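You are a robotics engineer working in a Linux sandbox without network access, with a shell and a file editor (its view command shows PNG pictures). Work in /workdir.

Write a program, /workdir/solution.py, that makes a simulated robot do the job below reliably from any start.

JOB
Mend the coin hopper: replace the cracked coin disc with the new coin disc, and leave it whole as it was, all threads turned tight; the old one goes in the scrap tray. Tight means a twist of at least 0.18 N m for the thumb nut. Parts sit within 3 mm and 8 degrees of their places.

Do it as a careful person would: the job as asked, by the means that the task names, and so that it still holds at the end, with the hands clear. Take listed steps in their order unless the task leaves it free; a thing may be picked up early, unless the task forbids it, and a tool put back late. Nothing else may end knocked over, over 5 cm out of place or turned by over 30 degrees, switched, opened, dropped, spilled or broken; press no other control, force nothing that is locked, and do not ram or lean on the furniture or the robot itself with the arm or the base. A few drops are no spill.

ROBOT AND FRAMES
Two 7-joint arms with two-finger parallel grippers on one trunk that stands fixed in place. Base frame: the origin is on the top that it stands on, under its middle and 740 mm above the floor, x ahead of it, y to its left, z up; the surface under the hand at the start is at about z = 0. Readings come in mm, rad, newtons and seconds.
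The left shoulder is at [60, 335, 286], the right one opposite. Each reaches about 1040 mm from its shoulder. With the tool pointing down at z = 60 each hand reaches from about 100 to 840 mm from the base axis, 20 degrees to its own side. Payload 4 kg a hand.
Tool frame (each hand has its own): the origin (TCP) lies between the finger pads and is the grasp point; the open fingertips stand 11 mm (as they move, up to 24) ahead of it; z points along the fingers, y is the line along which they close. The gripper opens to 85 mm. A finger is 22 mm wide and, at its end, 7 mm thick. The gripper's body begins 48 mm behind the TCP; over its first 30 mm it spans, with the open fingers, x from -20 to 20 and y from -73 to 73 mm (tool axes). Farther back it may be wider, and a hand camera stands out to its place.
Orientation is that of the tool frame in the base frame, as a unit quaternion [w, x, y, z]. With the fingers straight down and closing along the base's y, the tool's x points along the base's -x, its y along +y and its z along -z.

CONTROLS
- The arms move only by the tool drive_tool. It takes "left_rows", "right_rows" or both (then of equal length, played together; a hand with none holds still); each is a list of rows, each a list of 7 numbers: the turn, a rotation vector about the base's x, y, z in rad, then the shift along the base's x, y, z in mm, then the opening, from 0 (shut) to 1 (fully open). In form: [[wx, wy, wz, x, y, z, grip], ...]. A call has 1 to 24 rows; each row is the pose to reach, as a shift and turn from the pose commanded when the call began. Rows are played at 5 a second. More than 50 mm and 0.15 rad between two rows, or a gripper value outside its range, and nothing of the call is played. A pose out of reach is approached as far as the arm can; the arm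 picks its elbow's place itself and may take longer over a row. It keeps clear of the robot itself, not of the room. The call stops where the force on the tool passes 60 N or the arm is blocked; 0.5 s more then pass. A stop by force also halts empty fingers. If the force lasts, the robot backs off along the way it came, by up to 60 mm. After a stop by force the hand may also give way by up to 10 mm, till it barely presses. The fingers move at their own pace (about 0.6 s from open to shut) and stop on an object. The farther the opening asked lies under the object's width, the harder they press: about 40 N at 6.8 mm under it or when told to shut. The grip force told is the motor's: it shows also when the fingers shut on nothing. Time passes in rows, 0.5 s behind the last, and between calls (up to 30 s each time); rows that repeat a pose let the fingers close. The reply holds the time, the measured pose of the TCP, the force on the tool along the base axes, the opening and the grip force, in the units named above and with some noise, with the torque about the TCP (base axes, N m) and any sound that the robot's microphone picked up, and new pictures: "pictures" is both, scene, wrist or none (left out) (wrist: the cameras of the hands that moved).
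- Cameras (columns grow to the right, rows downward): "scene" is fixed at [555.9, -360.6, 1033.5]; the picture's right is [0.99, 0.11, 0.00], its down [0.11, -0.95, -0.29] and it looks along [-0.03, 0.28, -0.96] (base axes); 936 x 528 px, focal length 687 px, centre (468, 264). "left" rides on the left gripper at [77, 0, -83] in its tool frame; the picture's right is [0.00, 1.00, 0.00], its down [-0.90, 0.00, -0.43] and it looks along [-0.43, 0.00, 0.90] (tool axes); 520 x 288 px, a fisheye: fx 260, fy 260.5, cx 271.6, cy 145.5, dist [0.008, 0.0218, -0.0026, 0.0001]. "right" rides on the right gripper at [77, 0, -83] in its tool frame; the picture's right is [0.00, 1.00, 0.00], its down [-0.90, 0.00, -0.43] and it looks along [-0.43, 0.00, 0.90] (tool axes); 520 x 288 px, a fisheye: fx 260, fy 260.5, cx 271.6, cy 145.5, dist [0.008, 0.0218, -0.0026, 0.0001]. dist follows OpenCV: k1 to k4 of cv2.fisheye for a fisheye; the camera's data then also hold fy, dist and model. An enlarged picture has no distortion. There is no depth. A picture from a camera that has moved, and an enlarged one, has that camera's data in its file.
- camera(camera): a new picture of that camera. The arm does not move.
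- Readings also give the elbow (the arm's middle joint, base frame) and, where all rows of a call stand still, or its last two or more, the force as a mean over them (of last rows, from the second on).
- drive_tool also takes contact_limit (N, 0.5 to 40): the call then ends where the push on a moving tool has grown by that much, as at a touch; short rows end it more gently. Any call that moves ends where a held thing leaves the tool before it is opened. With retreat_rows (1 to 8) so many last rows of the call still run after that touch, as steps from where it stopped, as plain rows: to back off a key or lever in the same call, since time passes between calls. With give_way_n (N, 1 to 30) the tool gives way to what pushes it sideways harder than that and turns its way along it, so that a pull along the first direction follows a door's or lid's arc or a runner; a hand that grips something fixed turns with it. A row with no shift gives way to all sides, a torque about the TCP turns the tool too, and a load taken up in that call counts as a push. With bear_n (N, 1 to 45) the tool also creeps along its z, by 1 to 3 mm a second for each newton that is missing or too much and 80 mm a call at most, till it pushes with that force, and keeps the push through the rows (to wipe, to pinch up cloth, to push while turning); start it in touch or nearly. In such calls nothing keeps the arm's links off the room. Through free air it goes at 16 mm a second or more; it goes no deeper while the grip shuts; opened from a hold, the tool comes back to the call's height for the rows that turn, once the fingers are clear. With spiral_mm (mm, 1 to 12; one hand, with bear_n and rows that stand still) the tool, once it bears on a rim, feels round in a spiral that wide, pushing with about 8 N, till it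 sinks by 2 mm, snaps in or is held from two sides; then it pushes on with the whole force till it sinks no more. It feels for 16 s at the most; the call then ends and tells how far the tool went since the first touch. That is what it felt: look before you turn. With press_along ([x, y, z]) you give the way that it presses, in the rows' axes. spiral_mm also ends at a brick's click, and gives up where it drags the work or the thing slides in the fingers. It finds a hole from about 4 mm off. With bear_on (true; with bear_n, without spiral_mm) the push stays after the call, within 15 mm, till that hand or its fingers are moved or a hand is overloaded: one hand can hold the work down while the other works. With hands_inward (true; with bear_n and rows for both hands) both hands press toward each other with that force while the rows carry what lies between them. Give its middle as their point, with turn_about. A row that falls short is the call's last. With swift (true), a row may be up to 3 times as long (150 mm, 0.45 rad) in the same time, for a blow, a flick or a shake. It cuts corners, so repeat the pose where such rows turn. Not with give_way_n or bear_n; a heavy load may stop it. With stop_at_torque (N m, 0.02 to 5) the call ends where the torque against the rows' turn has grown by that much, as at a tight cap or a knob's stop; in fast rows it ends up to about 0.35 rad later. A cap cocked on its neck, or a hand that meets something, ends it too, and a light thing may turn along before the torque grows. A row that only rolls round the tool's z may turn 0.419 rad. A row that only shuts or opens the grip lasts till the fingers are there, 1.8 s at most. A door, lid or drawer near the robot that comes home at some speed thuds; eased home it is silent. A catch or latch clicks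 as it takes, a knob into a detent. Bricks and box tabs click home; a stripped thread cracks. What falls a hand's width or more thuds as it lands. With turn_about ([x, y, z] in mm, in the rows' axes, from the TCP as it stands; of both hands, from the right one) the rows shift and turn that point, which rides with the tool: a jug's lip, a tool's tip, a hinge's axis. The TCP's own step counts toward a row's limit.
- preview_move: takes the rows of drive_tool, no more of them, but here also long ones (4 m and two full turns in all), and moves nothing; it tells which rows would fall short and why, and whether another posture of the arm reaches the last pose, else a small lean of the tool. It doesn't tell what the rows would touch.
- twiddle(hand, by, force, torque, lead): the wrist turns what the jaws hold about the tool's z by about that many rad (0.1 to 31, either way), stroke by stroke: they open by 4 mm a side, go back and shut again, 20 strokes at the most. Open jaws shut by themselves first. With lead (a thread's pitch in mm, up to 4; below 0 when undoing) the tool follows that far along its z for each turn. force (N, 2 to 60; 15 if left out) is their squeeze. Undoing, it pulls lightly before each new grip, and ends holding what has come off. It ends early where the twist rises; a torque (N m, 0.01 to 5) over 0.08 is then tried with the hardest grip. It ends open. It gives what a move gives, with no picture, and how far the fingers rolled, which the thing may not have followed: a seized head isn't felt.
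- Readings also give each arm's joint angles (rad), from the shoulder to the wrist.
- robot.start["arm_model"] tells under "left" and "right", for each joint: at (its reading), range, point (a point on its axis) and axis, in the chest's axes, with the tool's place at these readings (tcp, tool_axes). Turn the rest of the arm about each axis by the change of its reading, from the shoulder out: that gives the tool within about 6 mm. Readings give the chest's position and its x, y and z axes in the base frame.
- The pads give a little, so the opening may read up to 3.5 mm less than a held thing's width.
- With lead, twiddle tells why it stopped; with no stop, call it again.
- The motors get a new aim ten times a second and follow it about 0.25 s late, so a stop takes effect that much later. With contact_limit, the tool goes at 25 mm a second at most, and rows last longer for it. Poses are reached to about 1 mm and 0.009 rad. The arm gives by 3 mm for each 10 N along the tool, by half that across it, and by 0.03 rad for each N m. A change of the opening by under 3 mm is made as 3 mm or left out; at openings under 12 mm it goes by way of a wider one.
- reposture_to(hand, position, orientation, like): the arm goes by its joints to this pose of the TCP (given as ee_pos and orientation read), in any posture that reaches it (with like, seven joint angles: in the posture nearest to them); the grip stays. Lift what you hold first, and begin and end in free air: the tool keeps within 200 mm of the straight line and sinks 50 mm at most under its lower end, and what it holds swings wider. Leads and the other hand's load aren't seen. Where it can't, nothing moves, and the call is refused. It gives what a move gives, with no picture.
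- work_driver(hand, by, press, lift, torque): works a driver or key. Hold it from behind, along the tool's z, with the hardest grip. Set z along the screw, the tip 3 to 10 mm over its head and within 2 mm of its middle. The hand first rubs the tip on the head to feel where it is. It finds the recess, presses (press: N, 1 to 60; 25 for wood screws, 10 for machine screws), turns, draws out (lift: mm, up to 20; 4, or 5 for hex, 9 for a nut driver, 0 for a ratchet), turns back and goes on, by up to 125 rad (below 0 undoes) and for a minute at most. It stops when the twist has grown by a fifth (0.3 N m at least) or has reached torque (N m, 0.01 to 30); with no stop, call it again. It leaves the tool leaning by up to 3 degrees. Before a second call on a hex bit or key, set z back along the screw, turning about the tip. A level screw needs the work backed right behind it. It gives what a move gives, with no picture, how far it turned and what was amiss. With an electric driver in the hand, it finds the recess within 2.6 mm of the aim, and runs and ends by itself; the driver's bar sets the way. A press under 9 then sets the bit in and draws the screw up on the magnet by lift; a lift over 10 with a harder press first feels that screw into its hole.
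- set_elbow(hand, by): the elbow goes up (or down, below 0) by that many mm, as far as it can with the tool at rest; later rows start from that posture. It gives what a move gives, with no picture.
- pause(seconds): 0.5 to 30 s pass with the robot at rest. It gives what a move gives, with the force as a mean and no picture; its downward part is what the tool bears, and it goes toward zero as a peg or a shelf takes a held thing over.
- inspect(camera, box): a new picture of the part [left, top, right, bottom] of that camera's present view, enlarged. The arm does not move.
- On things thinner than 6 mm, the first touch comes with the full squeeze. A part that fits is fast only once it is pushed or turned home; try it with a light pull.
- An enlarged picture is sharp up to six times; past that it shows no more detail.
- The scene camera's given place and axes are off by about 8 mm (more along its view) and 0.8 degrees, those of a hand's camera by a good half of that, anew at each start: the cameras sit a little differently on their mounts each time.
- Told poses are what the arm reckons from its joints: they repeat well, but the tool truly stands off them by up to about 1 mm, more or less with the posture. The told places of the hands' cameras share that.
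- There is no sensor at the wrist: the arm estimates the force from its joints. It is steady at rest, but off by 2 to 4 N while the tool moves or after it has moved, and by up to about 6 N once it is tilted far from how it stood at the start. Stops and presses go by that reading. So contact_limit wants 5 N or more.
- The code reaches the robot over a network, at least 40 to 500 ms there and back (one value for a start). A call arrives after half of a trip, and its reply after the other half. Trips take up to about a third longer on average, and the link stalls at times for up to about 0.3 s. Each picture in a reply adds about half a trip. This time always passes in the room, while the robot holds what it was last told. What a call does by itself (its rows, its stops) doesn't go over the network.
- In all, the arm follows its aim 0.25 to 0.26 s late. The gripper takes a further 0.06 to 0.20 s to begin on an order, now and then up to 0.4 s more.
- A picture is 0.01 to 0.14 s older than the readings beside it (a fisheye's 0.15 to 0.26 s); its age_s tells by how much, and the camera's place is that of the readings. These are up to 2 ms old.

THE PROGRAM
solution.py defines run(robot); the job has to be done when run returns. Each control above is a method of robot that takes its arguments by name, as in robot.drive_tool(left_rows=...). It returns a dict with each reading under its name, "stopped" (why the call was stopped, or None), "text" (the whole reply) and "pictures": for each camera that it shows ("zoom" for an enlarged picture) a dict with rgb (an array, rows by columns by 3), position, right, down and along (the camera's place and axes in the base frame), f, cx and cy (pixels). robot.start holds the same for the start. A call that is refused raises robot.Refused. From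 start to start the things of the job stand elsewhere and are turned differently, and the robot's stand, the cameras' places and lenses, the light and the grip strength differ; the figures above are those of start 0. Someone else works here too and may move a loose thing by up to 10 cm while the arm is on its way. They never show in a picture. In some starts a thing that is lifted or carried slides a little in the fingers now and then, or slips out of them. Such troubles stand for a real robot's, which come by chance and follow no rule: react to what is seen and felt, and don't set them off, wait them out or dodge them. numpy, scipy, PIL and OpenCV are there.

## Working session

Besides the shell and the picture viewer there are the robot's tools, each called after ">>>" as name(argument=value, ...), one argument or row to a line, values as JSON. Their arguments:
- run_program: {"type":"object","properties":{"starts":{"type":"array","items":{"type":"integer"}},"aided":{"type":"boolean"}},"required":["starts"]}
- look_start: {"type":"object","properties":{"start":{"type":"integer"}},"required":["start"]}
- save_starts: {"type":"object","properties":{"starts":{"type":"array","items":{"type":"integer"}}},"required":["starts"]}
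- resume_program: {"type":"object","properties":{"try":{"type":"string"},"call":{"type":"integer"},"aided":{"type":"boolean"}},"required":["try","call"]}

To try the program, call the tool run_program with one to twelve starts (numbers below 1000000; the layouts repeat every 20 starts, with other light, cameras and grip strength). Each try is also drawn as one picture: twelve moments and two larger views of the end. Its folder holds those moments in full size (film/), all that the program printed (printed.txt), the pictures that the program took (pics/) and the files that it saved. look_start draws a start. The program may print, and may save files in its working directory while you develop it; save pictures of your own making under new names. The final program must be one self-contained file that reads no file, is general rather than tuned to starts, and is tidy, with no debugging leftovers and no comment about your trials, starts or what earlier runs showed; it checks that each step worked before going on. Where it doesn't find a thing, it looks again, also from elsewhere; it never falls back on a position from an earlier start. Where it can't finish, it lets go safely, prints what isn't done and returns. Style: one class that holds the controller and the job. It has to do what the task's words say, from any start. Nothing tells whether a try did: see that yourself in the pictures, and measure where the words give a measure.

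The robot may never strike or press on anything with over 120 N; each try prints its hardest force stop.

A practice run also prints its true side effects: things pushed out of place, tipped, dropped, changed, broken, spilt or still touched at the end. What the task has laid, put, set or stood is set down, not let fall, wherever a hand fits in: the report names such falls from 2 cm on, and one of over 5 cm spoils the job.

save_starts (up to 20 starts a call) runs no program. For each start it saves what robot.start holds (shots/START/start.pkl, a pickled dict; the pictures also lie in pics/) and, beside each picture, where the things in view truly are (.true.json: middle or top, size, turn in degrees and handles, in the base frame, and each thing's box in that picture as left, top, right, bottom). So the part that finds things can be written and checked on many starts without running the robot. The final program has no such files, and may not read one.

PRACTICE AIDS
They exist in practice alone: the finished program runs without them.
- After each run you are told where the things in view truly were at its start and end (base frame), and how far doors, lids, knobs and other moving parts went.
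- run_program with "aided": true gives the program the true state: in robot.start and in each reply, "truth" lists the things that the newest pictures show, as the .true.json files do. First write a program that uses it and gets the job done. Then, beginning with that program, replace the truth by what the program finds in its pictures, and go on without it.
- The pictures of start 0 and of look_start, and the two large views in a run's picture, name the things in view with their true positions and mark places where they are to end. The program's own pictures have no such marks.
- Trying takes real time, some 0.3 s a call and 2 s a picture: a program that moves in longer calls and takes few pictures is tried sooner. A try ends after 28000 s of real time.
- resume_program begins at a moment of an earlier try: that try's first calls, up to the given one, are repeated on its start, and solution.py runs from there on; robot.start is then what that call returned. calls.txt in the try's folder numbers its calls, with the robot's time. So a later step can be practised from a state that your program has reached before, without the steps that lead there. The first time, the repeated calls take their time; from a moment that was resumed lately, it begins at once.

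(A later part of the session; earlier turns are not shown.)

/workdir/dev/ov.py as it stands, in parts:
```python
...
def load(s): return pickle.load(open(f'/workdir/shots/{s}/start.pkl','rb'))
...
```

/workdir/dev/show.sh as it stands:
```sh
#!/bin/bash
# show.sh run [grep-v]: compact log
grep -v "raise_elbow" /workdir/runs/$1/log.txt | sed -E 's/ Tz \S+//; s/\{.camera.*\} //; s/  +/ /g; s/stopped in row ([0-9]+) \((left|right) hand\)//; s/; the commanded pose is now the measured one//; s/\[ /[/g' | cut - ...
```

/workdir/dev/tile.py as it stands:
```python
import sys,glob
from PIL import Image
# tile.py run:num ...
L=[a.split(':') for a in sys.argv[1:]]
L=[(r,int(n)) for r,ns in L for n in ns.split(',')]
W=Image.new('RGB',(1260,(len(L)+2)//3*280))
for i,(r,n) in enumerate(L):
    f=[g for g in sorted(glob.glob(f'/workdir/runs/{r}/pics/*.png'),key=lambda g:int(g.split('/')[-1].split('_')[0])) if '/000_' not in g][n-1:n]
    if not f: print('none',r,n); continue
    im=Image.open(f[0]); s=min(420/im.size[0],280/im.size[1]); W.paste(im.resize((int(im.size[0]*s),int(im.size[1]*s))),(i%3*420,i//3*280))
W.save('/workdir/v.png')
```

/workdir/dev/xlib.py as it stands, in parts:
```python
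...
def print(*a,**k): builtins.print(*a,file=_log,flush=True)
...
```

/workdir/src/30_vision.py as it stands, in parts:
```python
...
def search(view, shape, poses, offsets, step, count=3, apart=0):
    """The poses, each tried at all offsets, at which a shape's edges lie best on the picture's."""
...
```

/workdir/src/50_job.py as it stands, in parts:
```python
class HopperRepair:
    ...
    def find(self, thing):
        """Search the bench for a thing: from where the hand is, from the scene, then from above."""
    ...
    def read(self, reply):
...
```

```bash
cd /workdir && python3 dev/tile.py 033_start115:47,48,49 033_start102:44,45,46
```

```text
(no output)
```

View /workdir/v.png

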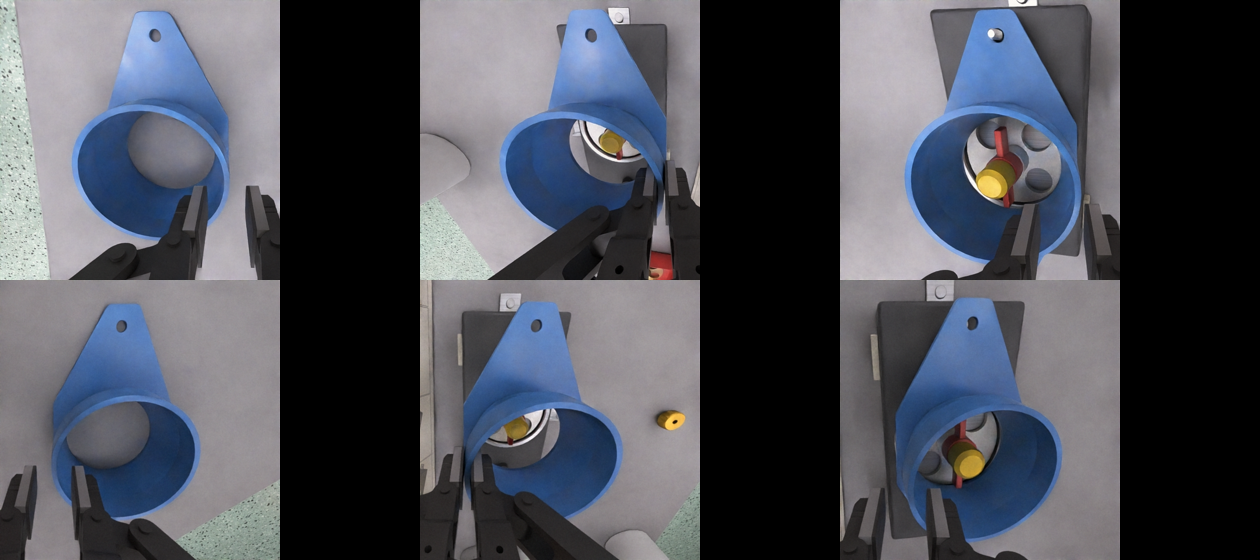

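```bash
cd /workdir && for b in 012 016 027 030; do for r in runs/${b}_*; do echo -n "$(basename $r | sed 's/_start/:/')=$(sed -n '/Done: fit the spindle cap/,/Done: fit the bowl/p' $r/log.txt | grep -c spiral) "; done; echo; done; ls runs | cut -c1-3 | uniq -c | awk '$1>3' | tr '\n' ' '; W=400 bash dev/show.sh 033_start106 | sed -n '/Done: fit the spindle cap/,/Done: fit the bowl/p' | tail -12 | cut -c1-330; grep -E "CAL|SIGHT (first|second|bowl|spindle)" runs/033_start102/log.txt | head -12
```

```text
012:20=0 012:21=0 012:22=0 012:24=0 012:25=0 012:28=0 012:30=0 012:31=0 012:32=0 012:34=0 012:36=0 012:37=0 
016:40=0 016:43=0 016:45=0 016:46=0 016:47=0 016:49=0 016:50=0 016:53=0 016:55=0 016:56=0 016:58=0 016:59=0 
027:60=0 027:61=0 027:62=0 027:63=0 027:64=0 027:65=0 027:66=0 027:67=0 027:68=0 027:69=0 027:73=0 027:75=0 
030:0=0 030:40=0 030:43=0 030:45=0 030:53=0 030:56=0 030:59=0 030:75=0 
     12 012      12 016      12 027       8 030       6 031      12 033  HOLD bowl share 0.55/0.60 [0.2 46.7 58.4] lean 2.4 
340 718s r enter/settle/slide 2 [180.9 152.7 159.7] r0.22 l0.04 sw0.16 j1.2,0.6,-0.2 e [0.3 0.3 0.3] F [-0.6, 0.1, -0.1] w 5.9 g 31.4 
341 720s r enter/settle/slide 4 [180.6 152.4 129. ] r0.22 l0.04 sw0.15 j1.2,0.6,-0.2 e [-0. -0. -0.4] F [-0.6, -0.8, -1.6] w 5.9 g 31.9 
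342 722s r enter/settle/slide 2 [180.7 152.5 129.2] r0.22 l0.04 sw0.15 j1.2,0.6,-0.2 e [0.1 0.1 -0.2] F [-0.6, -0.7, -1.6] w 5.9 g 31.4 
343 724s r enter/lower/slide 6 {'contact_limit': 7} [179.8 153.8 117. ] r0.22 l0.04 sw0.16 j1.2,0.7,-0.2 e [-0.8 1.4 9.6] F [-1.8, 3.1, -0.9] w 5.9 g 32.1 STOP : the force on the tool changed by as much as was asked; the commanded pose now lies on the row's line, as far along as the tool got
344 727s r put_on/slide_on/enter 2 {'bear_n': 10, 'spiral_mm': 4, 'press_along': [0, 0, -1]} [175.1 154.3 112.4] r0.22 l0.11 sw0.14 j1.3,0.7,-0.2 e [-4.7 0.5 -4.6] F [-0.9, 0.9, 1.8] w 5.9 g 32.0 STOP : it sank and bears again, or is held from two sides the right tool went since the first touch: [-4.6, 0.3, -4.5]
345 739s r put_on/slide_on/enter 2 {'bear_n': 16, 'spiral_mm': 4, 'press_along': [0, 0, -1]} [174.5 149.5 108.7] r0.25 l0.18 sw0.11 j1.4,0.6,-0.1 e [-0.6 -4.8 -3.7] F [-0.9, 0.2, 0.9] w 5.9 g 32.0 STOP : it sank and bears again, or is held from two sides the right tool went since the first touch: [0.0, -4.9, -3.3]
346 740s r slide_on/release/set_jaws 1 [174.3 149.6 108.5] r0.25 l0.18 sw0.11 j1.4,0.6,-0.1 e [-0.2 0.1 -0.2] F [-1.4, 0.3, 0.0] w 22.0 g 0.1 
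347 742s r slide_on/release/slide 5 [174.6 150.1 153.2] r0.25 l0.18 sw0.11 j1.3,0.6,-0.2 e [0.1 0.6 -0.5] F [-0.1, 1.5, -0.8] w 22.0 g 0.0 
348 inspect measure/sight/zoom pic 51
 SIGHT bowl share 0.87/0.69 cpu 0.9 [228.6 150.1 54. ] -90.2 lean 0.1 
>>> Done: fit the bowl.
   CAL [ 1.7 -1.5 -4.2] [ 0.1 -0.1 -0.4] [401.2 -20.2   0. ] 
   SIGHT first thumb nut share 0.98/1.00 cpu 0.2 [488.8 -20.6  57.4] -0.0 lean 0.1 
   SIGHT first thumb nut share 0.84/1.00 cpu 0.1 [ 432.  -200.2   -0. ] 54.0 lean 0.0 
   SIGHT second thumb nut share 1.00/1.00 cpu 0.1 [312.8 -20.5  57.1] -0.0 lean 0.1 
   SIGHT second thumb nut share 0.89/1.00 cpu 0.2 [612.8 -50.6  -0. ] 27.3 lean 0.0 
   SIGHT bowl share 0.83/0.62 cpu 0.7 [401.5 -21.4  54. ] 0.1 lean 0.0 
   SIGHT bowl share 0.89/0.62 cpu 1.0 [ 701.9 -230.2    0. ] 42.6 lean 0.0 
   SIGHT spindle cap share 0.97/0.98 cpu 0.2 [401.3 -20.3  80. ] -0.0 lean 0.0 
   SIGHT spindle cap share 0.93/0.98 cpu 0.2 [ 492.1 -260.7   -0. ] -35.1 lean 0.0 
   SIGHT spindle cap share 0.96/0.98 cpu 0.2 [ 492.  -260.4   -0. ] -35.1 lean 0.0 
   SIGHT spindle cap share 0.96/0.98 cpu 0.2 [400.8 -20.4  79.4] -0.0 lean 0.2 
   SIGHT bowl share 0.79/0.62 cpu 1.1 [ 702.  -230.5    0. ] 42.6 lean 0.0 
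```

```bash
cd /workdir && python3 - <<'E'
import glob,re
for f in sorted(glob.glob('runs/0[123][0-9]_*/log.txt')):
    if f[5:8] not in ('016','027','030','033'): continue
    hold=''
    for l in open(f):
        if 'HOLD' in l: hold=l.strip()[5:]
        if 'spiral' in l: print(f[5:17], hold[:100], '|', l[l.find('STOP')+30:].strip()[-75:])
E
grep -n '"bowl", bowl_shape' -A3 src_bak_027/20_shapes.py
```

```text
016_start43/ stirrer share 0.94/0.92 [-0.6  0.  27.6] lean 0.5 err [-0.7 -0.7 -0.5] yaw 0.1 tilt 0 |  pose is now th the left tool went since the first touch: [-1.4, 0.1, -0.1]
016_start43/ spindle cap share 0.98/0.86 [ 0.1  0.  27.4] lean 0.1 err [-0.5 -0.3 -0.2] yaw -0.0 tilt 0 | d pose is now th the left tool went since the first touch: [-1.0, 0.7, 0.2]
016_start46/ spindle cap share 0.98/0.87 [-0.2 -0.1 27.2] lean 0.3 err [-0.4 -0.4 -0.5] yaw 0.0 tilt 0 |  pose is now t the right tool went since the first touch: [0.4, -0.5, -6.2]
016_start46/ spindle cap share 0.98/0.87 [ 0.2 -0.1 27.2] lean 0.3 err [ 0.  -0.5  0.1] yaw -0.0 tilt 0 |  pose is now t the right tool went since the first touch: [-0.2, -1.0, 0.2]
016_start49/ stirrer share 0.92/0.93 [-1.7 -0.4 27.5] lean 0.8 err [-1.2  0.2 -0.9] yaw 0.2 tilt 0 | ose is now t the right tool went since the first touch: [-0.5, -1.3, -12.5]
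016_start49/ spindle cap share 0.99/0.91 [-0.5 -0.4 26.5] lean 0.5 err [-1.2  0.2  0.1] yaw 0.0 tilt 0 | pose is now t the right tool went since the first touch: [-0.8, -0.8, -6.6]
016_start50/ stirrer share 0.92/0.92 [-1.2 -0.1 27.9] lean 0.5 err [-0.3 -0.5 -0.6] yaw 0.0 tilt 0 |  24.0 g 35.0  the right tool went since the first touch: [-0.2, -0.2, -0.6]
016_start56/ stirrer share 0.89/0.91 [-0.8  0.2 27.3] lean 0.5 err [-1.4  0.   0.3] yaw -0.1 tilt 0 | ose is now t the right tool went since the first touch: [-0.9, -1.2, -12.2]
016_start56/ spindle cap share 1.00/0.87 [-0.9  0.1 27.5] lean 0.0 err [-1.5 -0.6 -0.6] yaw 0.0 tilt 0 | pose is now t the right tool went since the first touch: [-0.3, -0.6, -6.3]
016_start58/ stirrer share 0.90/0.91 [-1.5 -0.1 27.9] lean 0.6 err [-0.9  0.9 -0.9] yaw 0.3 tilt 0 |  pose is now th the left tool went since the first touch: [0.0, 0.5, -12.0]
016_start58/ spindle cap share 0.99/0.87 [-1.1 -0.2 26.9] lean 0.1 err [-0.1  1.1  0.1] yaw 0.0 tilt 0 | pose is now th the left tool went since the first touch: [-0.7, -0.2, -6.3]
027_start60/ spindle cap share 0.99/0.87 [ 0.4 -0.2 27.2] lean 0.4 err [ 0.5 -0.3 -0.1] yaw 0.0 tilt 0 | w 21.6 g 43.7  the right tool went since the first touch: [-0.2, -0.8, 0.0]
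027_start61/ spindle cap share 0.96/0.87 [-0.4  0.1 28.1] lean 0.4 err [-0.1 -0.1 -0.8] yaw -0.0 tilt 0 | he measured one the right tool went since the first touch: [0.2, -1.0, 0.2]
027_start62/ new coin disc share 0.82/0.60 [-0.7  0.2 32. ] lean 0.1 err [-0.4 -0.7  0.3] yaw -0.2 tilt 0 |  24.4 g 35.9  the right tool went since the first touch: [-0.3, -1.3, -1.1]
027_start62/ spindle cap share 0.97/0.88 [-0.7  0.2 27.1] lean 0.1 err [-0.6 -0.2  0.1] yaw -0.0 tilt 0 |  measured one the right tool went since the first touch: [-0.1, -0.6, -6.3]
027_start63/ stirrer share 0.91/0.91 [-1.  -0.1 27.7] lean 0.5 err [-0.3 -0.7 -1.2] yaw -0.0 tilt 0 | the measured one the left tool went since the first touch: [-1.3, 0.5, 0.0]
027_start63/ spindle cap share 0.96/0.88 [-0.6 -0.1 28.6] lean 0.4 err [-0.3 -0.2 -0.2] yaw 0.0 tilt 0 | the measured one the left tool went since the first touch: [0.0, 0.2, -6.1]
027_start64/ spindle cap share 0.98/0.87 [-0.3  0.1 27.7] lean 0.4 err [-1.  -0.   0.1] yaw 0.0 tilt 0 | he measured one the left tool went since the first touch: [-0.5, 0.4, -6.3]
027_start65/ stirrer share 0.90/0.92 [-1.   0.2 29.4] lean 0.6 err [-1.  -0.7 -0.2] yaw 0.6 tilt 0 |  measured one the right tool went since the first touch: [-0.2, 0.1, -12.0]
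027_start66/ second thumb nut share 0.99/0.97 [-0.3 -0.2 33.8] lean 0.0 err [ 0.1 -0.4 -0.6] yaw 0.0 tilt 0 | w 26.4 g 36.0  the right tool went since the first touch: [0.4, -0.6, -1.4]
027_start67/ stirrer share 0.88/0.93 [-0.6 -0.2 28.3] lean 0.6 err [ 0.4  0.6 -0.8] yaw -0.1 tilt 0 |  the measured one the left tool went since the first touch: [1.0, 1.1, 0.0]
027_start67/ spindle cap share 0.97/0.87 [-0.  -0.3 27.8] lean 0.2 err [ 0.3  0.1 -0.4] yaw -0.0 tilt 1 |  the measured one the left tool went since the first touch: [0.8, 0.5, 0.1]
027_start68/ stirrer share 0.89/0.92 [-0.6 -0.  27.7] lean 0.5 err [-0.7 -0.  -0.7] yaw 0.4 tilt 0 | e measured one the right tool went since the first touch: [0.6, -1.1, -0.1]
027_start68/ spindle cap share 0.98/0.87 [-0.4 -0.  26.7] lean 0.3 err [-1.  -0.2 -0.4] yaw 0.0 tilt 0 | e measured one the right tool went since the first touch: [-1.1, -0.3, 0.3]
027_start69/ stirrer share 0.95/0.92 [-1.4 -0.  28.3] lean 0.5 err [ 0.4 -1.2 -0.8] yaw 0.3 tilt 0 |  measured one the right tool went since the first touch: [0.2, -0.7, -12.3]
027_start73/ stirrer share 0.81/0.91 [-1.2 -0.  27.6] lean 1.1 err [-0.   0.1 -0.1] yaw 0.2 tilt 0 | he measured one the left tool went since the first touch: [0.2, 2.2, -13.2]
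027_start73/ spindle cap share 1.00/0.87 [ 0.6 -0.1 26.9] lean 0.2 err [ 0.  -0.2 -0.1] yaw -0.0 tilt 0 | the measured one the left tool went since the first touch: [0.0, 0.3, -6.1]
030_start0/l stirrer share 0.88/0.92 [-1.2 -0.2 27.7] lean 0.8 err [-1.  -0.5 -1.3] yaw 0.1 tilt 0 | measured one the right tool went since the first touch: [-0.6, -0.5, -12.0]
030_start0/l spindle cap share 0.99/0.87 [-0.5 -0.2 28.2] lean 0.1 err [0.1 0.3 0. ] yaw 0.0 tilt 0 | e measured one the right tool went since the first touch: [-0.3, 0.3, -6.2]
030_start40/ stirrer share 0.92/0.91 [-0.9  0.  27.8] lean 0.7 err [-1.7 -1.4 -0.3] yaw -0.0 tilt 0 | w 24.0 g 34.8  the right tool went since the first touch: [0.1, -1.0, -0.6]
030_start40/ spindle cap share 0.98/0.87 [ 0.3  0.1 25.8] lean 0.2 err [-1.2 -1.1  0.1] yaw 0.0 tilt 0 | w 21.8 g 35.1  the right tool went since the first touch: [-0.1, -0.5, 0.0]
033_start100 spindle cap share 0.98/0.88 [-0.5  0.2 26.9] lean 0.3 |  measured one the right tool went since the first touch: [-0.2, -0.2, -6.1]
033_start101 spindle cap share 1.00/0.87 [-0.2 -0.1 27.6] lean 0.2 | e measured one the right tool went since the first touch: [-0.2, 0.1, -6.1]
033_start102 stirrer share 0.90/0.92 [-1.4 -0.2 28.3] lean 0.8 | measured one the right tool went since the first touch: [-0.4, -0.2, -12.2]
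033_start102 spindle cap share 0.98/0.86 [-1.  -0.1 27. ] lean 0.6 | e measured one the right tool went since the first touch: [-0.6, 0.1, -6.2]
033_start102 bowl share 0.81/0.60 [-0.5 45.6 58.1] lean 3.0 |  measured one the right tool went since the first touch: [-2.4, 3.5, -10.1]
033_start103 stirrer share 0.83/0.92 [-1.   0.3 27.8] lean 1.3 | e measured one the left tool went since the first touch: [-0.3, 0.2, -12.4]
033_start104 new coin disc share 0.88/0.63 [-0.4 -0.3 31.8] lean 0.2 | he measured one the left tool went since the first touch: [-1.2, 0.8, -0.2]
033_start104 stirrer share 0.87/0.91 [-0.5 -0.2 27.9] lean 0.5 | e measured one the left tool went since the first touch: [-1.3, 0.1, -12.1]
033_start104 spindle cap share 0.99/0.87 [-0.4 -0.3 26.8] lean 0.3 | he measured one the left tool went since the first touch: [-0.1, 0.3, -6.2]
033_start105 stirrer share 0.90/0.93 [-0.7  0.3 28.1] lean 0.4 | measured one the right tool went since the first touch: [-0.4, -0.8, -12.4]
033_start105 spindle cap share 0.98/0.89 [-0.3  0.4 27.5] lean 0.4 | e measured one the right tool went since the first touch: [-0.2, 0.0, -6.3]
033_start106 stirrer share 0.89/0.92 [-0.9  0.2 28.2] lean 0.7 |  measured one the right tool went since the first touch: [-1.0, 0.0, -11.9]
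033_start106 spindle cap share 0.96/0.87 [-0.4  0.1 27.4] lean 0.1 | e measured one the right tool went since the first touch: [0.0, -0.1, -5.9]
033_start106 bowl share 0.55/0.60 [ 0.2 46.7 58.4] lean 2.4 | e measured one the right tool went since the first touch: [-4.6, 0.3, -4.5]
033_start106 bowl share 0.55/0.60 [ 0.2 46.7 58.4] lean 2.4 | e measured one the right tool went since the first touch: [0.0, -4.9, -3.3]
033_start108 stirrer share 0.81/0.92 [-1.3 -0.  28.6] lean 1.0 | w 24.1 g 30.6  the right tool went since the first touch: [0.0, -0.4, -0.6]
033_start109 stirrer share 0.89/0.93 [-1.6 -0.3 27.7] lean 1.0 | measured one the right tool went since the first touch: [-1.4, -0.3, -12.3]
033_start109 spindle cap share 0.99/0.91 [-0.6 -0.2 27.1] lean 0.2 | he measured one the right tool went since the first touch: [0.0, -1.0, 0.2]
033_start115 bowl share 0.49/0.59 [ -0.6 -48.4  59.6] lean 1.6 | he measured one the left tool went since the first touch: [4.7, -4.5, -8.2]
152:        bowl=thing("bowl", "bowl", bowl_shape(),
153-                   [drum(ORIGIN, 51, 0, 54), block(ORIGIN, (-102, -16, 0), (102, 16, 4)),
154-                    block(ORIGIN, (-72, -40, 0), (72, 40, 4))], 37, 22, 5, (0, TURN / 2), 48.6),
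155-        first_nut=nut("first thumb nut"), second_nut=nut("second thumb nut"))
```

```bash
cd /workdir && W=170 bash dev/show.sh 033_start107 | sed -n '/Done: lay the cracked/,$p' | grep -v "pic [0-9]" | grep -vE "settle|set_jaws|descend|lower|set_down|release" | head -60; grep -E "SIGHT new" runs/033_start107/log.txt | head -3
```

```text
>>> Done: lay the cracked disc in the scrap tray.
278 489s r park/take_route/follow 18 [85.4 -693.5 400. ] r-0.91 l0.00 sw-0.30 j-0.5,0.2,1.2 e [-0.1 0.6 0. ] F [-1.2, -0.2, 0.3] w 36.0 g 0.1 
281 497s l travel/take_route/follow 20 [525.9 358.6 400.6] r-2.19 l0.00 sw0.05 j0.0,0.4,0.1 e [-0.9 0.6 0.5] F [0.9, 0.0, 0.8] w 85.2 g 0.0 
282 501s l travel/take_route/follow 19 [194.8 -219.2 399.9] r-1.85 l0.00 sw-0.21 j1.3,0.7,-0.2 e [-0.6 -0.4 -0.2] F [1.0, -1.0, 1.2] w 85.2 g 0.2 
283 504s l travel/take_route/follow 8 [195.4 -219.7 183.5] r-1.85 l0.00 sw-0.16 j1.2,0.7,-0.2 e [0. -0.9 0.2] F [0.4, -0.5, 1.0] w 85.2 g 0.1 
 SIGHT new coin disc share 0.92/0.97 cpu 1.8 [151.8 -224.3 1. ] 37.9 lean 0.6 
285 508s l travel/take_route/follow 5 [156.9 -158.7 134.2] r-1.22 l0.00 sw-0.04 j1.4,0.6,-0.0 e [0.1 -0.7 0.4] F [1.6, -1.2, 1.1] w 85.2 g 0.0 
286 509s l travel/take_route/follow 3 [150.4 -145.7 123.7] r-1.10 l0.00 sw-0.02 j1.4,0.6,-0.0 e [0.6 -0.3 -0.1] F [1.1, -0.5, 1.0] w 85.2 g 0.1 
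 SIGHT new coin disc share 0.90/0.97 cpu 0.9 [155.4 -227. 0.8] 37.9 lean 0.3 
289 512s r park/take_route/follow 3 [85.7 -694.4 400. ] r-0.90 l0.00 sw-0.14 j-0.8,0.1,0.8 e [0.2 -0.3 0. ] F [1.3, -1.7, 1.0] w 36.0 g 0.1 
291 515s l travel/take_route/follow 5 [161.3 -177.5 140.3] r-0.49 l0.00 sw0.09 j1.5,0.6,0.2 e [-0.6 -0.2 0. ] F [1.2, -0.2, 0.6] w 85.2 g 0.0 
292 516s l travel/take_route/follow 5 [174. -208.7 157.1] r0.12 l0.00 sw0.19 j1.5,0.7,0.3 e [-0.1 -0. 0.3] F [1.1, -0.4, 0.7] w 85.2 g 0.1 
293 518s l travel/take_route/follow 5 [187.2 -239.8 172.6] r0.74 l0.00 sw0.33 j1.6,0.8,0.5 e [0.3 0.1 -0.8] F [0.3, -1.7, 0.3] w 85.2 g 0.2 
295 520s l travel/take_route/follow 5 [195.1 -258.2 183.4] r1.10 l0.00 sw0.27 j1.5,0.8,0.4 e [0.2 0.3 0.1] F [0.7, 0.1, 0.8] w 85.2 g 0.1 
 SIGHT new coin disc share 0.94/0.98 cpu 0.9 [153.7 -218.4 -0.2] 37.9 lean 0.1 
297 523s l travel/take_route/follow 4 [129.1 -195.3 135.8] r1.70 l0.00 sw0.31 j1.7,0.7,0.5 e [0.2 0.1 0.1] F [2.8, 0.0, 0.9] w 85.2 g 0.1 
299 525s l travel/take_route/follow 3 [114. -178.7 123.7] r1.85 l0.00 sw0.25 j1.7,0.7,0.4 e [-0.4 -0.1 -0.1] F [-0.4, -0.9, 1.5] w 85.2 g 0.0 
 SIGHT new coin disc share 0.90/0.98 cpu 0.9 [154.1 -219.5 0.6] 38.0 lean 0.1 
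 CAL [6.4 3.3 2.9] [0.5 -0.1 -0.3] [154.4 -218.9 0. ] 
303 529s r park/take_route/follow 3 [85. -693.6 399.8] r-0.90 l0.01 sw-0.14 j-0.8,0.1,0.8 e [-0.5 0.5 -0.2] F [0.4, -1.1, 1.2] w 36.0 g 0.1 
305 532s l travel/take_route/follow 4 [154.9 -218.4 75.8] r1.55 l0.00 sw0.11 j1.5,0.8,0.2 e [0.5 0.5 -0.2] F [1.6, -0.1, -0.3] w 35.6 g 0.0 
 SIGHT new coin disc share 0.08/0.83 cpu 0.6 NONE
 SIGHT new coin disc share 0.00/0.00 cpu 0.6 NONE
 SIGHT new coin disc share 0.00/0.00 cpu 0.7 NONE
 SIGHT new coin disc share 0.10/0.93 cpu 1.1 NONE
 SIGHT new coin disc share 0.19/0.93 cpu 0.5 NONE
 SIGHT new coin disc share 0.18/0.95 cpu 0.5 NONE
 SIGHT new coin disc share 0.15/0.94 cpu 0.4 NONE
315 544s l park/take_route/follow 8 [154.6 -219.2 398.8] r1.55 l0.00 sw0.11 j1.5,0.7,0.2 e [-0.3 -0.8 -1.2] F [2.1, -0.6, 0.1] w 35.6 g 0.1 
316 549s l park/take_route/follow 20 [520.8 357.5 400.2] r1.55 l0.00 sw0.30 j0.3,0.4,0.6 e [0.6 -0.3 0.2] F [1.1, -0.9, 1.0] w 35.6 g 0.1 
317 555s l park/take_route/follow 22 [84.5 694.5 400.5] r1.53 l0.00 sw0.28 j-0.6,0.2,1.2 e [-1. 0.4 0.5] F [1.2, -1.5, 0.8] w 35.6 g 0.0 
319 561s r travel/take_route/follow 17 [397.4 -307.8 299.3] r-0.34 l0.00 sw0.00 j0.1,0.1,-0.0 e [-0.3 0.7 0.1] F [0.6, -0.7, -0.8] w 85.2 g 0.1 
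320 564s r travel/take_route/follow 12 [234.3 -59. 239.9] r0.00 l0.00 sw0.09 j0.6,0.1,-0.5 e [-0.1 -0.1 -0.1] F [0.5, -1.5, -0.7] w 85.2 g 0.1 
 SIGHT new coin disc share 0.91/0.97 cpu 1.2 [208. -276.4 -1.5] 38.8 lean 0.0 
324 574s r park/take_route/follow 20 [166.8 -676. 385.7] r-0.01 l0.00 sw-0.09 j-0.7,0.1,0.6 e [1.7 0.1 0.2] F [0.9, -0.7, 0.8] w 85.2 g 0.0 
325 575s r park/take_route/follow 4 [86.2 -694. 399.6] r-0.00 l0.00 sw-0.12 j-0.9,0.1,0.7 e [0.7 0.1 -0.4] F [1.6, -0.3, -1.0] w 85.2 g 0.1 
327 580s l travel/take_route/follow 15 [460.5 370. 400.7] r1.12 l0.00 sw-0.01 j-0.1,0.2,-0.0 e [-0.2 0.8 0.1] F [1.3, 0.1, 0.2] w 35.6 g 0.0 
328 586s l travel/take_route/follow 20 [234.3 -213.1 401.1] r0.72 l0.00 sw-0.47 j1.1,0.8,-0.5 e [1. 0.5 0.5] F [1.8, -0.5, 0.8] w 35.6 g 0.0 
329 586s l travel/take_route/follow 1 [198.7 -232.5 400.8] r0.70 l0.00 sw-0.49 j1.2,0.8,-0.5 e [0.7 -0.1 0.2] F [1.0, -0.9, 1.0] w 35.6 g 0.1 
330 590s l travel/take_route/follow 10 [207.8 -275.8 75.6] r0.70 l0.01 sw-0.42 j1.1,1.0,-0.5 e [-0.5 -0.8 -0.4] F [0.4, -0.1, 0.4] w 35.6 g 0.0 
 SIGHT new coin disc share 0.85/0.86 cpu 0.6 [208.4 -275.5 0. ] 38.9 lean 0.0 
336 597s l fetch/take/slide 2 [208.3 -275.8 56.4] r0.70 l0.01 sw-0.08 j1.3,1.0,-0.1 e [-0.1 -0.3 0.4] F [1.5, -0.9, -0.3] w 24.4 g 37.8 
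337 601s l travel/take_route/follow 7 [207.9 -275.2 320.2] r0.70 l0.00 sw-0.11 j1.3,0.8,-0.1 e [-0.4 0.6 0.2] F [0.8, -0.2, 0.9] w 24.4 g 37.6 
338 604s l travel/take_route/follow 11 [418. 29.5 320. ] r0.95 l0.01 sw0.05 j0.8,0.4,0.1 e [-0.3 0.1 0. ] F [0.8, -1.2, 1.3] w 24.4 g 37.8 
339 606s l travel/take_route/follow 8 [512.1 298.6 319.6] r1.20 l0.01 sw0.17 j0.4,0.4,0.4 e [0.3 -0.2 -0.4] F [0.9, -0.2, -0.5] w 24.4 g 37.6 
340 609s l travel/take_route/follow 9 [511.6 298.7 56.5] r1.20 l0.00 sw0.19 j0.3,0.7,0.3 e [-0.2 -0.1 0.3] F [1.7, -0.5, 0.5] w 24.4 g 37.6 
 HOLD new coin disc share 0.90/0.61 [-0.1 -0.3 30.4] lean 0.6 
 SIGHT new coin disc share 0.72/0.86 cpu 0.6 [511.8 298.3 0. ] 139.0 lean 0.0 
347 617s l travel/take_route/follow 5 [512.7 298.5 75.9] r0.94 l0.00 sw0.15 j0.3,0.6,0.3 e [0.9 0.2 -0.1] F [0.9, -0.2, 0.1] w 36.0 g 0.1 
 SIGHT new coin disc share 0.86/0.85 cpu 0.6 [511.8 298.5 0. ] 139.1 lean 0.0 
352 622s l fetch/take/slide 2 [511.6 298.2 56. ] r0.94 l0.00 sw0.15 j0.2,0.7,0.3 e [-0.2 -0.3 -0. ] F [0.9, -0.6, -0.8] w 24.1 g 37.2 
353 624s l travel/take_route/follow 5 [510.6 298.4 55.5] r1.20 l0.00 sw0.20 j0.3,0.7,0.3 e [-0.5 -0.3 -0.1] F [0.7, -0.3, 0.1] w 24.1 g 37.7 
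 HOLD new coin disc share 0.89/0.61 [0.6 -0.3 29.9] lean 0.3 
 SIGHT new coin disc share 0.84/0.86 cpu 0.6 [512.4 299.3 0. ] 154.3 lean 0.0 
360 632s l travel/take_route/follow 5 [512.2 299.3 76.2] r0.94 l0.00 sw0.16 j0.3,0.6,0.3 e [-0.2 -0. 0.2] F [1.8, -0.9, 0.8] w 35.6 g 0.1 
 SIGHT new coin disc share 0.75/0.89 cpu 0.6 [512. 299.2 0. ] 154.4 lean 0.0 
365 638s l fetch/take/slide 2 [511.8 299.2 56. ] r0.94 l0.00 sw0.15 j0.2,0.7,0.3 e [-0.2 -0. -0. ] F [0.9, -1.0, 0.2] w 24.4 g 38.2 
366 639s l travel/take_route/follow 4 [511.4 298.7 56.6] r1.20 l0.01 sw0.20 j0.3,0.7,0.3 e [-0.3 -0.3 0.6] F [0.8, -0.5, 0.1] w 24.4 g 37.8 
 HOLD new coin disc share 0.92/0.61 [0.3 -0.2 30.2] lean 0.3 
 SIGHT new coin disc share 0.87/0.89 cpu 0.6 [512.6 299.2 0. ] 169.3 lean 0.0 
   SIGHT new coin disc share 0.87/0.95 cpu 0.5 [ 142.  -234.2   -7.4] 37.7 lean 0.6 
   SIGHT new coin disc share 0.92/0.97 cpu 1.8 [ 151.8 -224.3    1. ] 37.9 lean 0.6 
   SIGHT new coin disc share 0.90/0.97 cpu 0.9 [ 155.4 -227.     0.8] 37.9 lean 0.3 
```

```bash
cd /workdir && cat dev/mock.py dev/mockall.sh
```

```text
exec(open('/workdir/dev/dl.py').read())
import traceback
class Refused(Exception): pass
def world_of(s):
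    T=truth0(s); g=lambda n:[t for t in T if t['name']==n]
    P=lambda t,z:frame((*t.get('centre',t.get('top'))[:2],z),math.radians(t['yaw']))
    W={}
    H=P(g('hopper bowl')[0],0)
    L=g('coin hopper leaflet')[0]; L=P(L,0)@frame((0,-96,0))
    if carry(inv(H),L[:3,3])[1]<0: H=H@frame(yaw=math.pi)
    W['hopper']=H; W['leaflet']=L
    TR={13:(19,-157),15:(79,-120),19:(224,-189)}
    tr=g('scrap'); W['scrap tray']=P(tr[0],0) if tr else frame((*TR[s%20],0))
    W['new coin disc']=P(g('coin disc')[0],0)
    for n,k,x in (('cracked coin disc','disc',0),('stirrer','stirrer',0),('spindle cap','cap',0),('bowl','bowl',0),('first thumb nut','nut',88),('second thumb nut','nut',-88)):
        W[n]=H@frame((x,0,SEAT[k]))
    return W
class Mock:
    Refused=Refused
    def __init__(s,n,seed=None):
        s.start=pickle.load(open(f'/workdir/shots/{n if os.path.exists("/workdir/shots/%d"%n) else n%20}/start.pkl','rb')); s.W=world_of(n); s.t=0; s.calls=0; s.pics=0
        s.unfit={}; s.A={}; s.log=[]; s.warn=[]; s.things={t.name:t for t in vars(make_things()).values()}
        for a in SHOULDER:
            w,x,y,z=s.start[a+'_orientation']
            s.A[a]=Record(name=a,shoulder=np.array(SHOULDER[a],float),pose=motion([*s.start[a+'_ee_pos'],*Rotation.from_quat([x,y,z,w]).as_rotvec()]),width=85,held=None,hold=None,roll=s.start[a+'_joint angles'][6]*(1 if a=='right' else -1),tz=0,swing=0)
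        s.thread={'first thumb nut':0,'second thumb nut':0}; s.minroom={}; s.minreach=(1e3,); s.trace=[]
    def reply(s,stopped=None,text=''):
        r={'stopped':stopped,'text':text,'t':s.t,'pictures':{}}; s.calls+=1; s.t+=0.3
        for a,A in s.A.items():
            q=Rotation.from_matrix(A.pose[:3,:3]).as_quat()
            _,m,u,sd=elbow_circle(A,A.pose[None])
            r.update({a+'_ee_pos':list(A.pose[:3,3]),a+'_orientation':[q[3],*q[:3]],a+'_grip_width':A.width,a+'_torque':[0,0,A.tz],a+'_wrist_force':[0,0,0],a+'_joint angles':[0,.5,0,0,0,0]+[A.roll*(1 if a=='right' else -1)],a+'_elbow':list((m+u*math.cos(A.swing)+sd*math.sin(A.swing))[0])})
        return r
    def pause(s,seconds): s.t+=seconds; return s.reply()
    def set_elbow(s,hand,by): s.t+=1.5; s.A[hand].swing=s.A[hand].swing*.5; return s.reply()
    def support(s,name,pose):
        k=s.things[name].kind; H=s.W['hopper']; p=carry(inv(H),pose[:3,3])
        if k=='nut':
            if min(norm(p[:2]-(x,0)) for x in (88,-88))<3: return 64
        elif norm(p[:2])<3: return SEAT[k]
        if np.abs(carry(inv(s.W['scrap tray']),pose[:3,3])[:2]).max()<60: return 4
        return 0
    def drive_tool(s,left_rows=None,right_rows=None,**o):
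        A=s.A['left' if left_rows else 'right']; rows=np.array(left_rows or right_rows)
        assert 1<=len(rows)<=24,len(rows)
        P0=A.pose.copy(); prev=P0; stopped=None; text=''; s.t+=0.5
        for r in rows:
            P=motion([0,0,0,*r[:3]])@P0; P[:3,3]=P0[:3,3]+r[3:6]
            d=gap(P,prev); w=turn_between(prev,P); pure=norm(np.cross(w,P[:3,2]))<0.01
            assert d<=50 and norm(w)<=(0.419 if pure else 0.15),(d,w)
            s.t+=max(.2,d/25 if 'contact_limit' in o else 0)
            op=r[6]*85
            if A.held and op>s.things[A.held].width+1:
                n=A.held; A.held=None; A.tz=0
                drop=s.W[n][2,3]-s.support(n,s.W[n])
                if drop>3 and s.thread.get(n,99)>6: s.warn.append(f'drop {n} {drop:.0f}')
            if not A.held:
                for n,t in s.things.items():
                    if t.width and op<t.width-1<A.width:
                        tip=carry(inv(s.W[n])@A.pose,(0,0,24))
                        if abs(norm(tip[:2])-t.aside)<(12 if abs(A.pose[2,2])<.99 else 4) and abs(tip[2]-t.tips)<(9 if abs(A.pose[2,2])<.99 or t.kind=='nut' else 5) and not (n in('cracked coin disc','new coin disc','stirrer') and any(o_ is not n and norm(s.W[o_][:2,3]-s.W[n][:2,3])<3 and 0<s.W[o_][2,3]-s.W[n][2,3]<20 and o_!='bowl' for o_ in s.W)):
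                            A.held=n; A.hold=inv(A.pose)@s.W[n]; break
            A.width=s.things[A.held].width if A.held else op
            if A.held:
                n=A.held; Q=P@A.hold
                if n in s.thread and s.support(n,s.W[n])==64 and s.W[n][2,3]<=64.5 and (s.thread[n]<6 or w[2]<-.01):
                    s.thread[n]=min(s.thread[n],6)+w[2]/TURN
                    if s.thread[n]<=0: s.thread[n]=0; A.tz=0.45 if op<5 else 0.25
                    s.W[n][2,3]=58+min(6,s.thread[n])
                    if P[2,3]-prev[2,3]>1 and abs(w[2])<.01 and s.thread[n]<6:
                        stopped='force'; 
                        if 'contact_limit' not in o: s.warn.append('pull on nut')
                    A.hold=inv(P)@s.W[n]
                else:
                    z=s.support(n,Q)
                    if Q[2,3]<z-1e-6 and P[2,3]<prev[2,3]:
                        if 'contact_limit' not in o and Q[2,3]<z-1: s.warn.append(f'ram {n} {Q[2,3]-z:.1f}')
                        P=raised(P,z-Q[2,3]); stopped='force' if o else None
                        if n=='spindle cap' and o.get('contact_limit',0)>13: text='heard: snap'
                    s.W[n]=P@A.hold
            A.pose=P; prev=P
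            c=coordinates_of(A,P[None])[0]; dr=wrap(c[3]-A.roll); A.roll+=dr; A.swing=np.clip(A.swing+.5*dr,-1.35,1.35)
            if abs(A.roll)>3.05: s.warn.append(f'roll {A.roll:.2f}')
            rl=reach_left(A,P[None])[0]; s.minreach=min(s.minreach,(round(rl),s.calls,A.name))
            B=s.A['left' if A.name=='right' else 'right']
            mb,rb=body_balls(B,B.pose[None],B.width,(0,))
            sol=trunk_solids()+[placed(b,s.W[n]) for n,t in s.things.items() for b in t.bulk if n in('leaflet',)]+[block(ORIGIN,m,m,r_) for m,r_ in zip(mb[0],rb)] if s.check else []
            if sol:
                m,r_=body_balls(A,P[None],A.width,(A.swing,A.swing) if abs(A.swing)<.3 else (-abs(A.swing),abs(A.swing)))
                for key,so in (('trunk',sol[:6]),('leaf',sol[6:8]+[block(s.W['hopper'],(-700,455,0),(700,500,900))]),('arm',sol[8:])):
                    d_=(distance(so,m)-r_)[0]; s.minroom[key]=min(s.minroom.get(key,(1e3,)),(round(d_.min()),s.calls,A.name[0],int(d_.argmin()),round(float(A.swing),1)))
            s.trace.append((s.calls,A.name,P[:3,3].copy(),A.roll))
            if stopped: break
        r=s.reply(stopped,text)
        if o.get('bear_n',0)>25 and not A.held: r['heard']='snap'
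        return r
    check=True
class Sim(HopperRepair):
    def cam(self,camera):
        v=Record(**vars(self.cameras[camera].lens))
        if camera in self.arms: v.told=self.arms[camera].pose@self.arms[camera].mount
        v.pose=v.told; return v
    def picture(self,camera): self.robot.pics+=1; self.robot.t+=.4; return self.cam(camera)
    def shown(self,thing,camera):
        v=self.cam(camera); P=self.robot.W[thing.name]; pts=carry(P,thing.shape.edges[::5,:3])
        ok=inside(v,project(v,pts))&(carry(inv(v.pose),pts)[:,2]>0)
        if camera=='scene':
            for a in self.arms.values():
                rays=pts[:,None]+(v.pose[:3,3]-pts)[:,None]*np.linspace(0,.8,30)[:,None]
                ok&=distance(self.arm_solids(a),rays).min(1)>0
        else:
            a=self.arms[camera]; rays=pts[:,None]+(v.pose[:3,3]-pts)[:,None]*np.linspace(0,.9,40)[:,None]
            ok&=distance(finger_blocks(a.pose,a.width),rays).min(1)>0
        return ok.mean()
    def spot(self,thing,camera,view,places):
        if self.shown(thing,camera)>.5:
            thing.pose,thing.seen_by,thing.lost=self.robot.W[thing.name].copy(),camera,False; return True
        return False
    def spot_leaflet(self,views):
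        self.things.leaflet.pose,self.things.leaflet.seen_by=self.robot.W['leaflet'],'scene'; return True
    def sight(self,thing,camera,pose,reach,freedom=LYING):
        P=self.robot.W[thing.name].copy(); self.robot.pics+=1; self.robot.t+=.4
        sh=self.shown(thing,camera)
        if thing.shape.period: P=P@frame(yaw=round(wrap(yaw_of(pose)-yaw_of(P))/thing.shape.period)*thing.shape.period)
        else: P=P@frame(yaw=wrap(yaw_of(pose)-yaw_of(P)))
        if sh<.5: self.robot.warn.append(f'view {thing.name} {sh:.2f}')
        return self.cam(camera),Record(pose=P,share=1,shown=sh) if sh>.3 and norm((P-pose)[:2,3])<reach+2 else None
    def unfitness(self,arm):
        c=super().unfitness(arm); self.robot.unfit[arm.name[0]]=round(float(c),1)
        return c-float(os.environ.get('BIAS_'+arm.name[0].upper(),0))
    def check_hold(self,arm,most_lean): self.robot.pics+=1; self.robot.t+=.4
    def attempt(self,title,step,arguments):
        t=time.process_time(); c=self.robot.calls; t0=self.robot.t
        if self.robot.mover: self.robot.mover(title)
        super().attempt(title,step,arguments)
        self.robot.log.append((title,round(time.process_time()-t,1),self.robot.calls-c,round(self.robot.t-t0)))
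    def set_down(self,arm,place):
        self.robot.log.append(('   down',arm.name,arm.held.name,place[:2,3].round(),round(math.degrees(lean_of(arm.pose@DOWN)))))
        super().set_down(arm,place)
    def park(self,arm,*busy):
        super().park(arm,*busy); self.robot.log.append(('park',self.robot.calls,arm.name,arm.pose[:3,3].round(),self.coordinates(arm)[[0,1,3]].round(1)))
    def travel(self,arm,goal,opening=None):
        try: super().travel(arm,goal,opening)
        except InterruptedError:
            if '-d' in sys.argv:
                print([f.name for f in traceback.extract_stack()[-5:]],arm.name,arm.held and arm.held.name,self.coordinates(arm),coordinates_of(arm,goal[None]),arm.pose[:3,3],goal[:3,3])
                P=np.array([arm.pose,goal]); print(reach_left(arm,P)); print(self.clearance(arm,P,self.solids()+self.arm_solids(self.other(arm)),36).round())
                print({t.name:t.pose[:2,3] for t in vars(self.things).values()}); sys.argv.remove('-d')
            raise
Mock.mover=None
if __name__=='__main__':
    import io,contextlib
    verbose='-v' in sys.argv
    for n in [int(a) for a in sys.argv[1:] if a.isdigit()]:
        R=Mock(n); J=Sim(R); out=io.StringIO(); t=time.process_time()
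        if '-m' in sys.argv:
            rng=np.random.default_rng(n)
            def mover(title):
                for key,name in (('fit the new','new coin disc'),('lay the','scrap tray'),('fit the stirrer','stirrer'),('fit the bowl','bowl'),('fit the first','first thumb nut')):
                    if title.startswith(key) and rng.random()<.5:
                        for _ in range(50):
                            a=rng.uniform(0,TURN); P=frame(rng.uniform(40,100)*np.array([math.cos(a),math.sin(a),0]))@R.W[name]@frame(yaw=rng.uniform(-.5,.5))
                            sol=trunk_solids()+[placed(b,R.W[m]) for m,t_ in R.things.items() if m!=name for b in t_.bulk]+[drum(R.W['scrap tray'],60,0,30)]*(name!='scrap tray')
                            if distance(sol,carry(P,outline(R.things[name]))).min()>12: R.W[name]=P; R.log.append(('   moved',name,P[:2,3].round())); break
            R.mover=mover
        with contextlib.redirect_stdout(out):
            try: J.run()
            except Exception: print(traceback.format_exc())
        print(f'== {n} {J.main and J.main.name} {list(R.unfit.values())} t {R.t:.0f} cpu {time.process_time()-t:.0f}',*[f'{k}{v}'.replace("'","").replace(" ","") for k,v in R.minroom.items() if v[0]<40],'reach',R.minreach[0] if R.minreach[0]>-2 else R.minreach,'parks',[str(l[3][:2]) for l in R.log if l[0]=='park'],*R.warn[:6],flush=True)
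        print('\n'.join(l for l in out.getvalue().split('\n') if l and not l.startswith('Done')))
        for l in R.log:
            if verbose or '-p' in sys.argv and l[0]=='park' or l[0].startswith('   ') and (l[0]=='   moved' or l[1]!=J.main.name or l[4]>25): print('  ',*l)
cd /workdir; B=${B:-0}
(timeout 570 python3 dev/mock.py $(seq $B $((B+9))) "$@" > /tmp/a.txt &  timeout 570 python3 dev/mock.py $(seq $((B+10)) $((B+19))) "$@" > /tmp/b.txt; wait); cat /tmp/a.txt /tmp/b.txt | grep -v "is mended" | uniq | cut -c1-240
```

```bash
cd /workdir && python3 -c "
import pickle,numpy as np
np.set_printoptions(precision=1,suppress=True,linewidth=200)
for n in range(60,80):
    s=pickle.load(open(f'shots/{n}/start.pkl','rb'))
    print(n%20, *[f\"{np.array(s[h+'_joint angles'])} {np.round(s[h+'_ee_pos']).astype(int)}\" for h in ('left','right')])
"
```

```text
0 [ 0.2  0.1 -0.5  1.5  0.1  1.5  2.5] [353 129 380] [ 0.2  0.1 -0.4  1.5  0.   1.5  2.5] [ 348 -143  385]
1 [ 0.3  0.1 -0.3  1.5  0.1  1.5  2.5] [357 119 363] [-0.3  0.3 -0.8  1.4  0.2  1.5  2.6] [ 418 -192  374]
2 [ 0.4  0.2 -0.4  1.5  0.1  1.4  2.4] [365  93 339] [-0.6  0.6 -1.4  1.5  0.6  1.5  2.4] [ 474 -265  323]
3 [-0.3  0.4 -0.7  1.5  0.2  1.3  2.7] [481 253 297] [-0.1  0.3 -0.8  1.6  0.2  1.3  2.5] [ 431 -160  303]
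4 [ 0.   0.2 -0.5  1.4  0.1  1.5  2.7] [421 185 376] [-0.7  0.5 -1.6  1.6  0.5  1.6  2.3] [ 401 -225  357]
5 [-0.1  0.2 -0.6  1.5  0.1  1.5  2.7] [414 200 354] [-0.1  0.3 -0.7  1.5  0.2  1.4  2.6] [ 424 -178  327]
6 [ 2.2 -0.6  1.3  1.8  0.6  1.5  2.2] [385 252 317] [ 0.5  0.2 -0.3  1.5  0.1  1.4  2.4] [368 -79 326]
7 [ 0.5  0.7 -0.2  0.8  0.1  1.7  2.5] [543  15 333] [ 1.6 -0.4  1.1  1.7  0.4  1.6  2.6] [ 338 -312  386]
8 [ 0.1  0.4 -0.6  1.4  0.2  1.4  2.4] [445 116 310] [-0.4  0.3 -1.   1.5  0.3  1.5  2.5] [ 420 -187  342]
9 [-0.5  0.4  0.2  1.4 -0.1  1.3 -2.4] [426 620 284] [ 0.8  0.4 -0.   1.4  0.   1.4  2.3] [376   1 310]
10 [ 0.3  0.2 -0.4  1.4  0.1  1.6  2.4] [365  88 383] [-0.3  0.2 -0.8  1.4  0.2  1.6  2.6] [ 414 -200  390]
11 [ 0.1  0.2 -0.4  1.4  0.1  1.5  2.7] [424 179 368] [-0.4  0.6 -1.1  1.4  0.5  1.5  2.5] [ 495 -226  309]
12 [-0.   0.3 -0.6  1.5  0.2  1.4  2.6] [429 166 344] [-0.2  0.3 -0.8  1.4  0.2  1.5  2.5] [ 426 -172  368]
13 [ 0.7  0.5  0.1  0.9 -0.   1.7  2.5] [460 -16 380] [-0.9  0.7 -1.6  1.7  0.7  1.5  2.4] [ 433 -329  288]
14 [ 0.3  0.2 -0.5  1.4  0.1  1.5  2.4] [364  96 381] [-0.5  0.4 -1.2  1.4  0.4  1.6  2.4] [ 418 -192  369]
15 [ 2.  -0.7  1.3  1.7  0.6  1.6  2.4] [409 358 334] [ 0.7  0.3 -0.   1.4  0.   1.4  2.4] [375 -28 336]
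16 [-0.1  0.2 -0.6  1.6  0.1  1.3  2.6] [416 196 305] [-0.1  0.3 -0.8  1.6  0.3  1.3  2.5] [ 429 -165  285]
17 [ 0.1  0.4 -0.5  1.5  0.2  1.3  2.5] [440 132 293] [-0.7  0.3 -1.3  1.5  0.3  1.6  2.5] [ 402 -224  374]
18 [-0.1  0.3 -0.6  1.6  0.1  1.3  2.6] [420 187 295] [-0.7  0.6 -1.3  1.5  0.5  1.5  2.5] [ 470 -273  305]
19 [-0.1  0.5  0.7  1.3 -0.3  1.4 -2.4] [493 566 296] [ 0.8  0.4 -0.   1.3  0.   1.4  2.3] [375  25 315]
```

```bash
cd /workdir && python3 - <<'E'
import glob,re
for f in sorted(glob.glob('runs/0*/log.txt')):
    if f[5:8] in ('031',): continue
    L=open(f).read().split('\n'); done=''
    for i,l in enumerate(L):
        if 'Done:' in l: done=l[10:]
        if 'slipped out' in l:
            m=[x for x in L[:i] if re.match(r'\d+ \d+s',x)][-3:]
            nxt=[x for x in L[i:] if 'SIGHT' in x and 'NONE' not in x][:1]
            print(f[5:17], l[13:32], '| after', done[:24], '|', *[re.sub(r'\s+',' ',re.search(r'\d+s',x).group()+re.search(r'\[[^\]]*\] r',x).group()[:-2]) for x in m], '->', nxt and re.search(r'\[[^\]]*\]',nxt[0]).group())
E
```

```text
014_start0/l the new coin disc s | after lay the cracked disc in  | 1080s[ 83.3 -170.9 32.9] 1081s[ 84.6 -170.8 33. ] 1082s[ 83.8 -171.5 58.6] -> []
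016_start40/ the first thumb nut | after find the new disc and th | 161s[586.9 -22.3 140.2] 164s[587.2 -22.1 140.1] 167s[ 528.6 -171.3 139.6] -> [ 526.2 -177.6   -1.5]
016_start40/ the second thumb nu | after take off the first thumb | 266s[410.9 -22.3 104. ] 267s[410.7 -22.3 117.7] 269s[ 338.3 -130.6 118.5] -> [337.7 -54.5  -1. ]
016_start53/ the second thumb nu | after fit the first thumb nut. | 901s[ 360.2 -240.2 33.3] 902s[ 360.3 -239.8 58.4] 904s[ 360.8 -239.9 165.1] -> [ 408.9 -165.6   -0.7]
016_start56/ the first thumb nut | after find the new disc and th | 186s[486.5 -20.3 103.8] 187s[487. -20.7 117.8] 189s[487.1 -21.4 140.3] -> [487.5 -19.8  63. ]
016_start59/ the first thumb nut | after fit the bowl. | 636s[380.1 120.1 33.3] 637s[379.6 119.9 58.6] 638s[379.3 120.6 121.9] -> [379.5 120.5  -1.7]
030_start59/ the second thumb nu | after take off the first thumb | 356s[231.8 235.8 140. ] 359s[231.7 236.3 140.1] 360s[356.3 198.7 139.1] -> [347.9 202.3  -1.5]
033_start104 the first thumb nut | after find the new disc and th | 153s[488.6 -20.3 92.8] 154s[488.7 -19.5 97.7] 155s[488.5 -19.4 112.5] -> [487.6 -19.   62.4]
033_start108 the second thumb nu | after fit the first thumb nut. | 649s[188.8 39.5 27.2] 650s[189.1 39.6 53.4] 651s[189.2 39.5 115.5] -> [187.   38.1  -1.1]
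```

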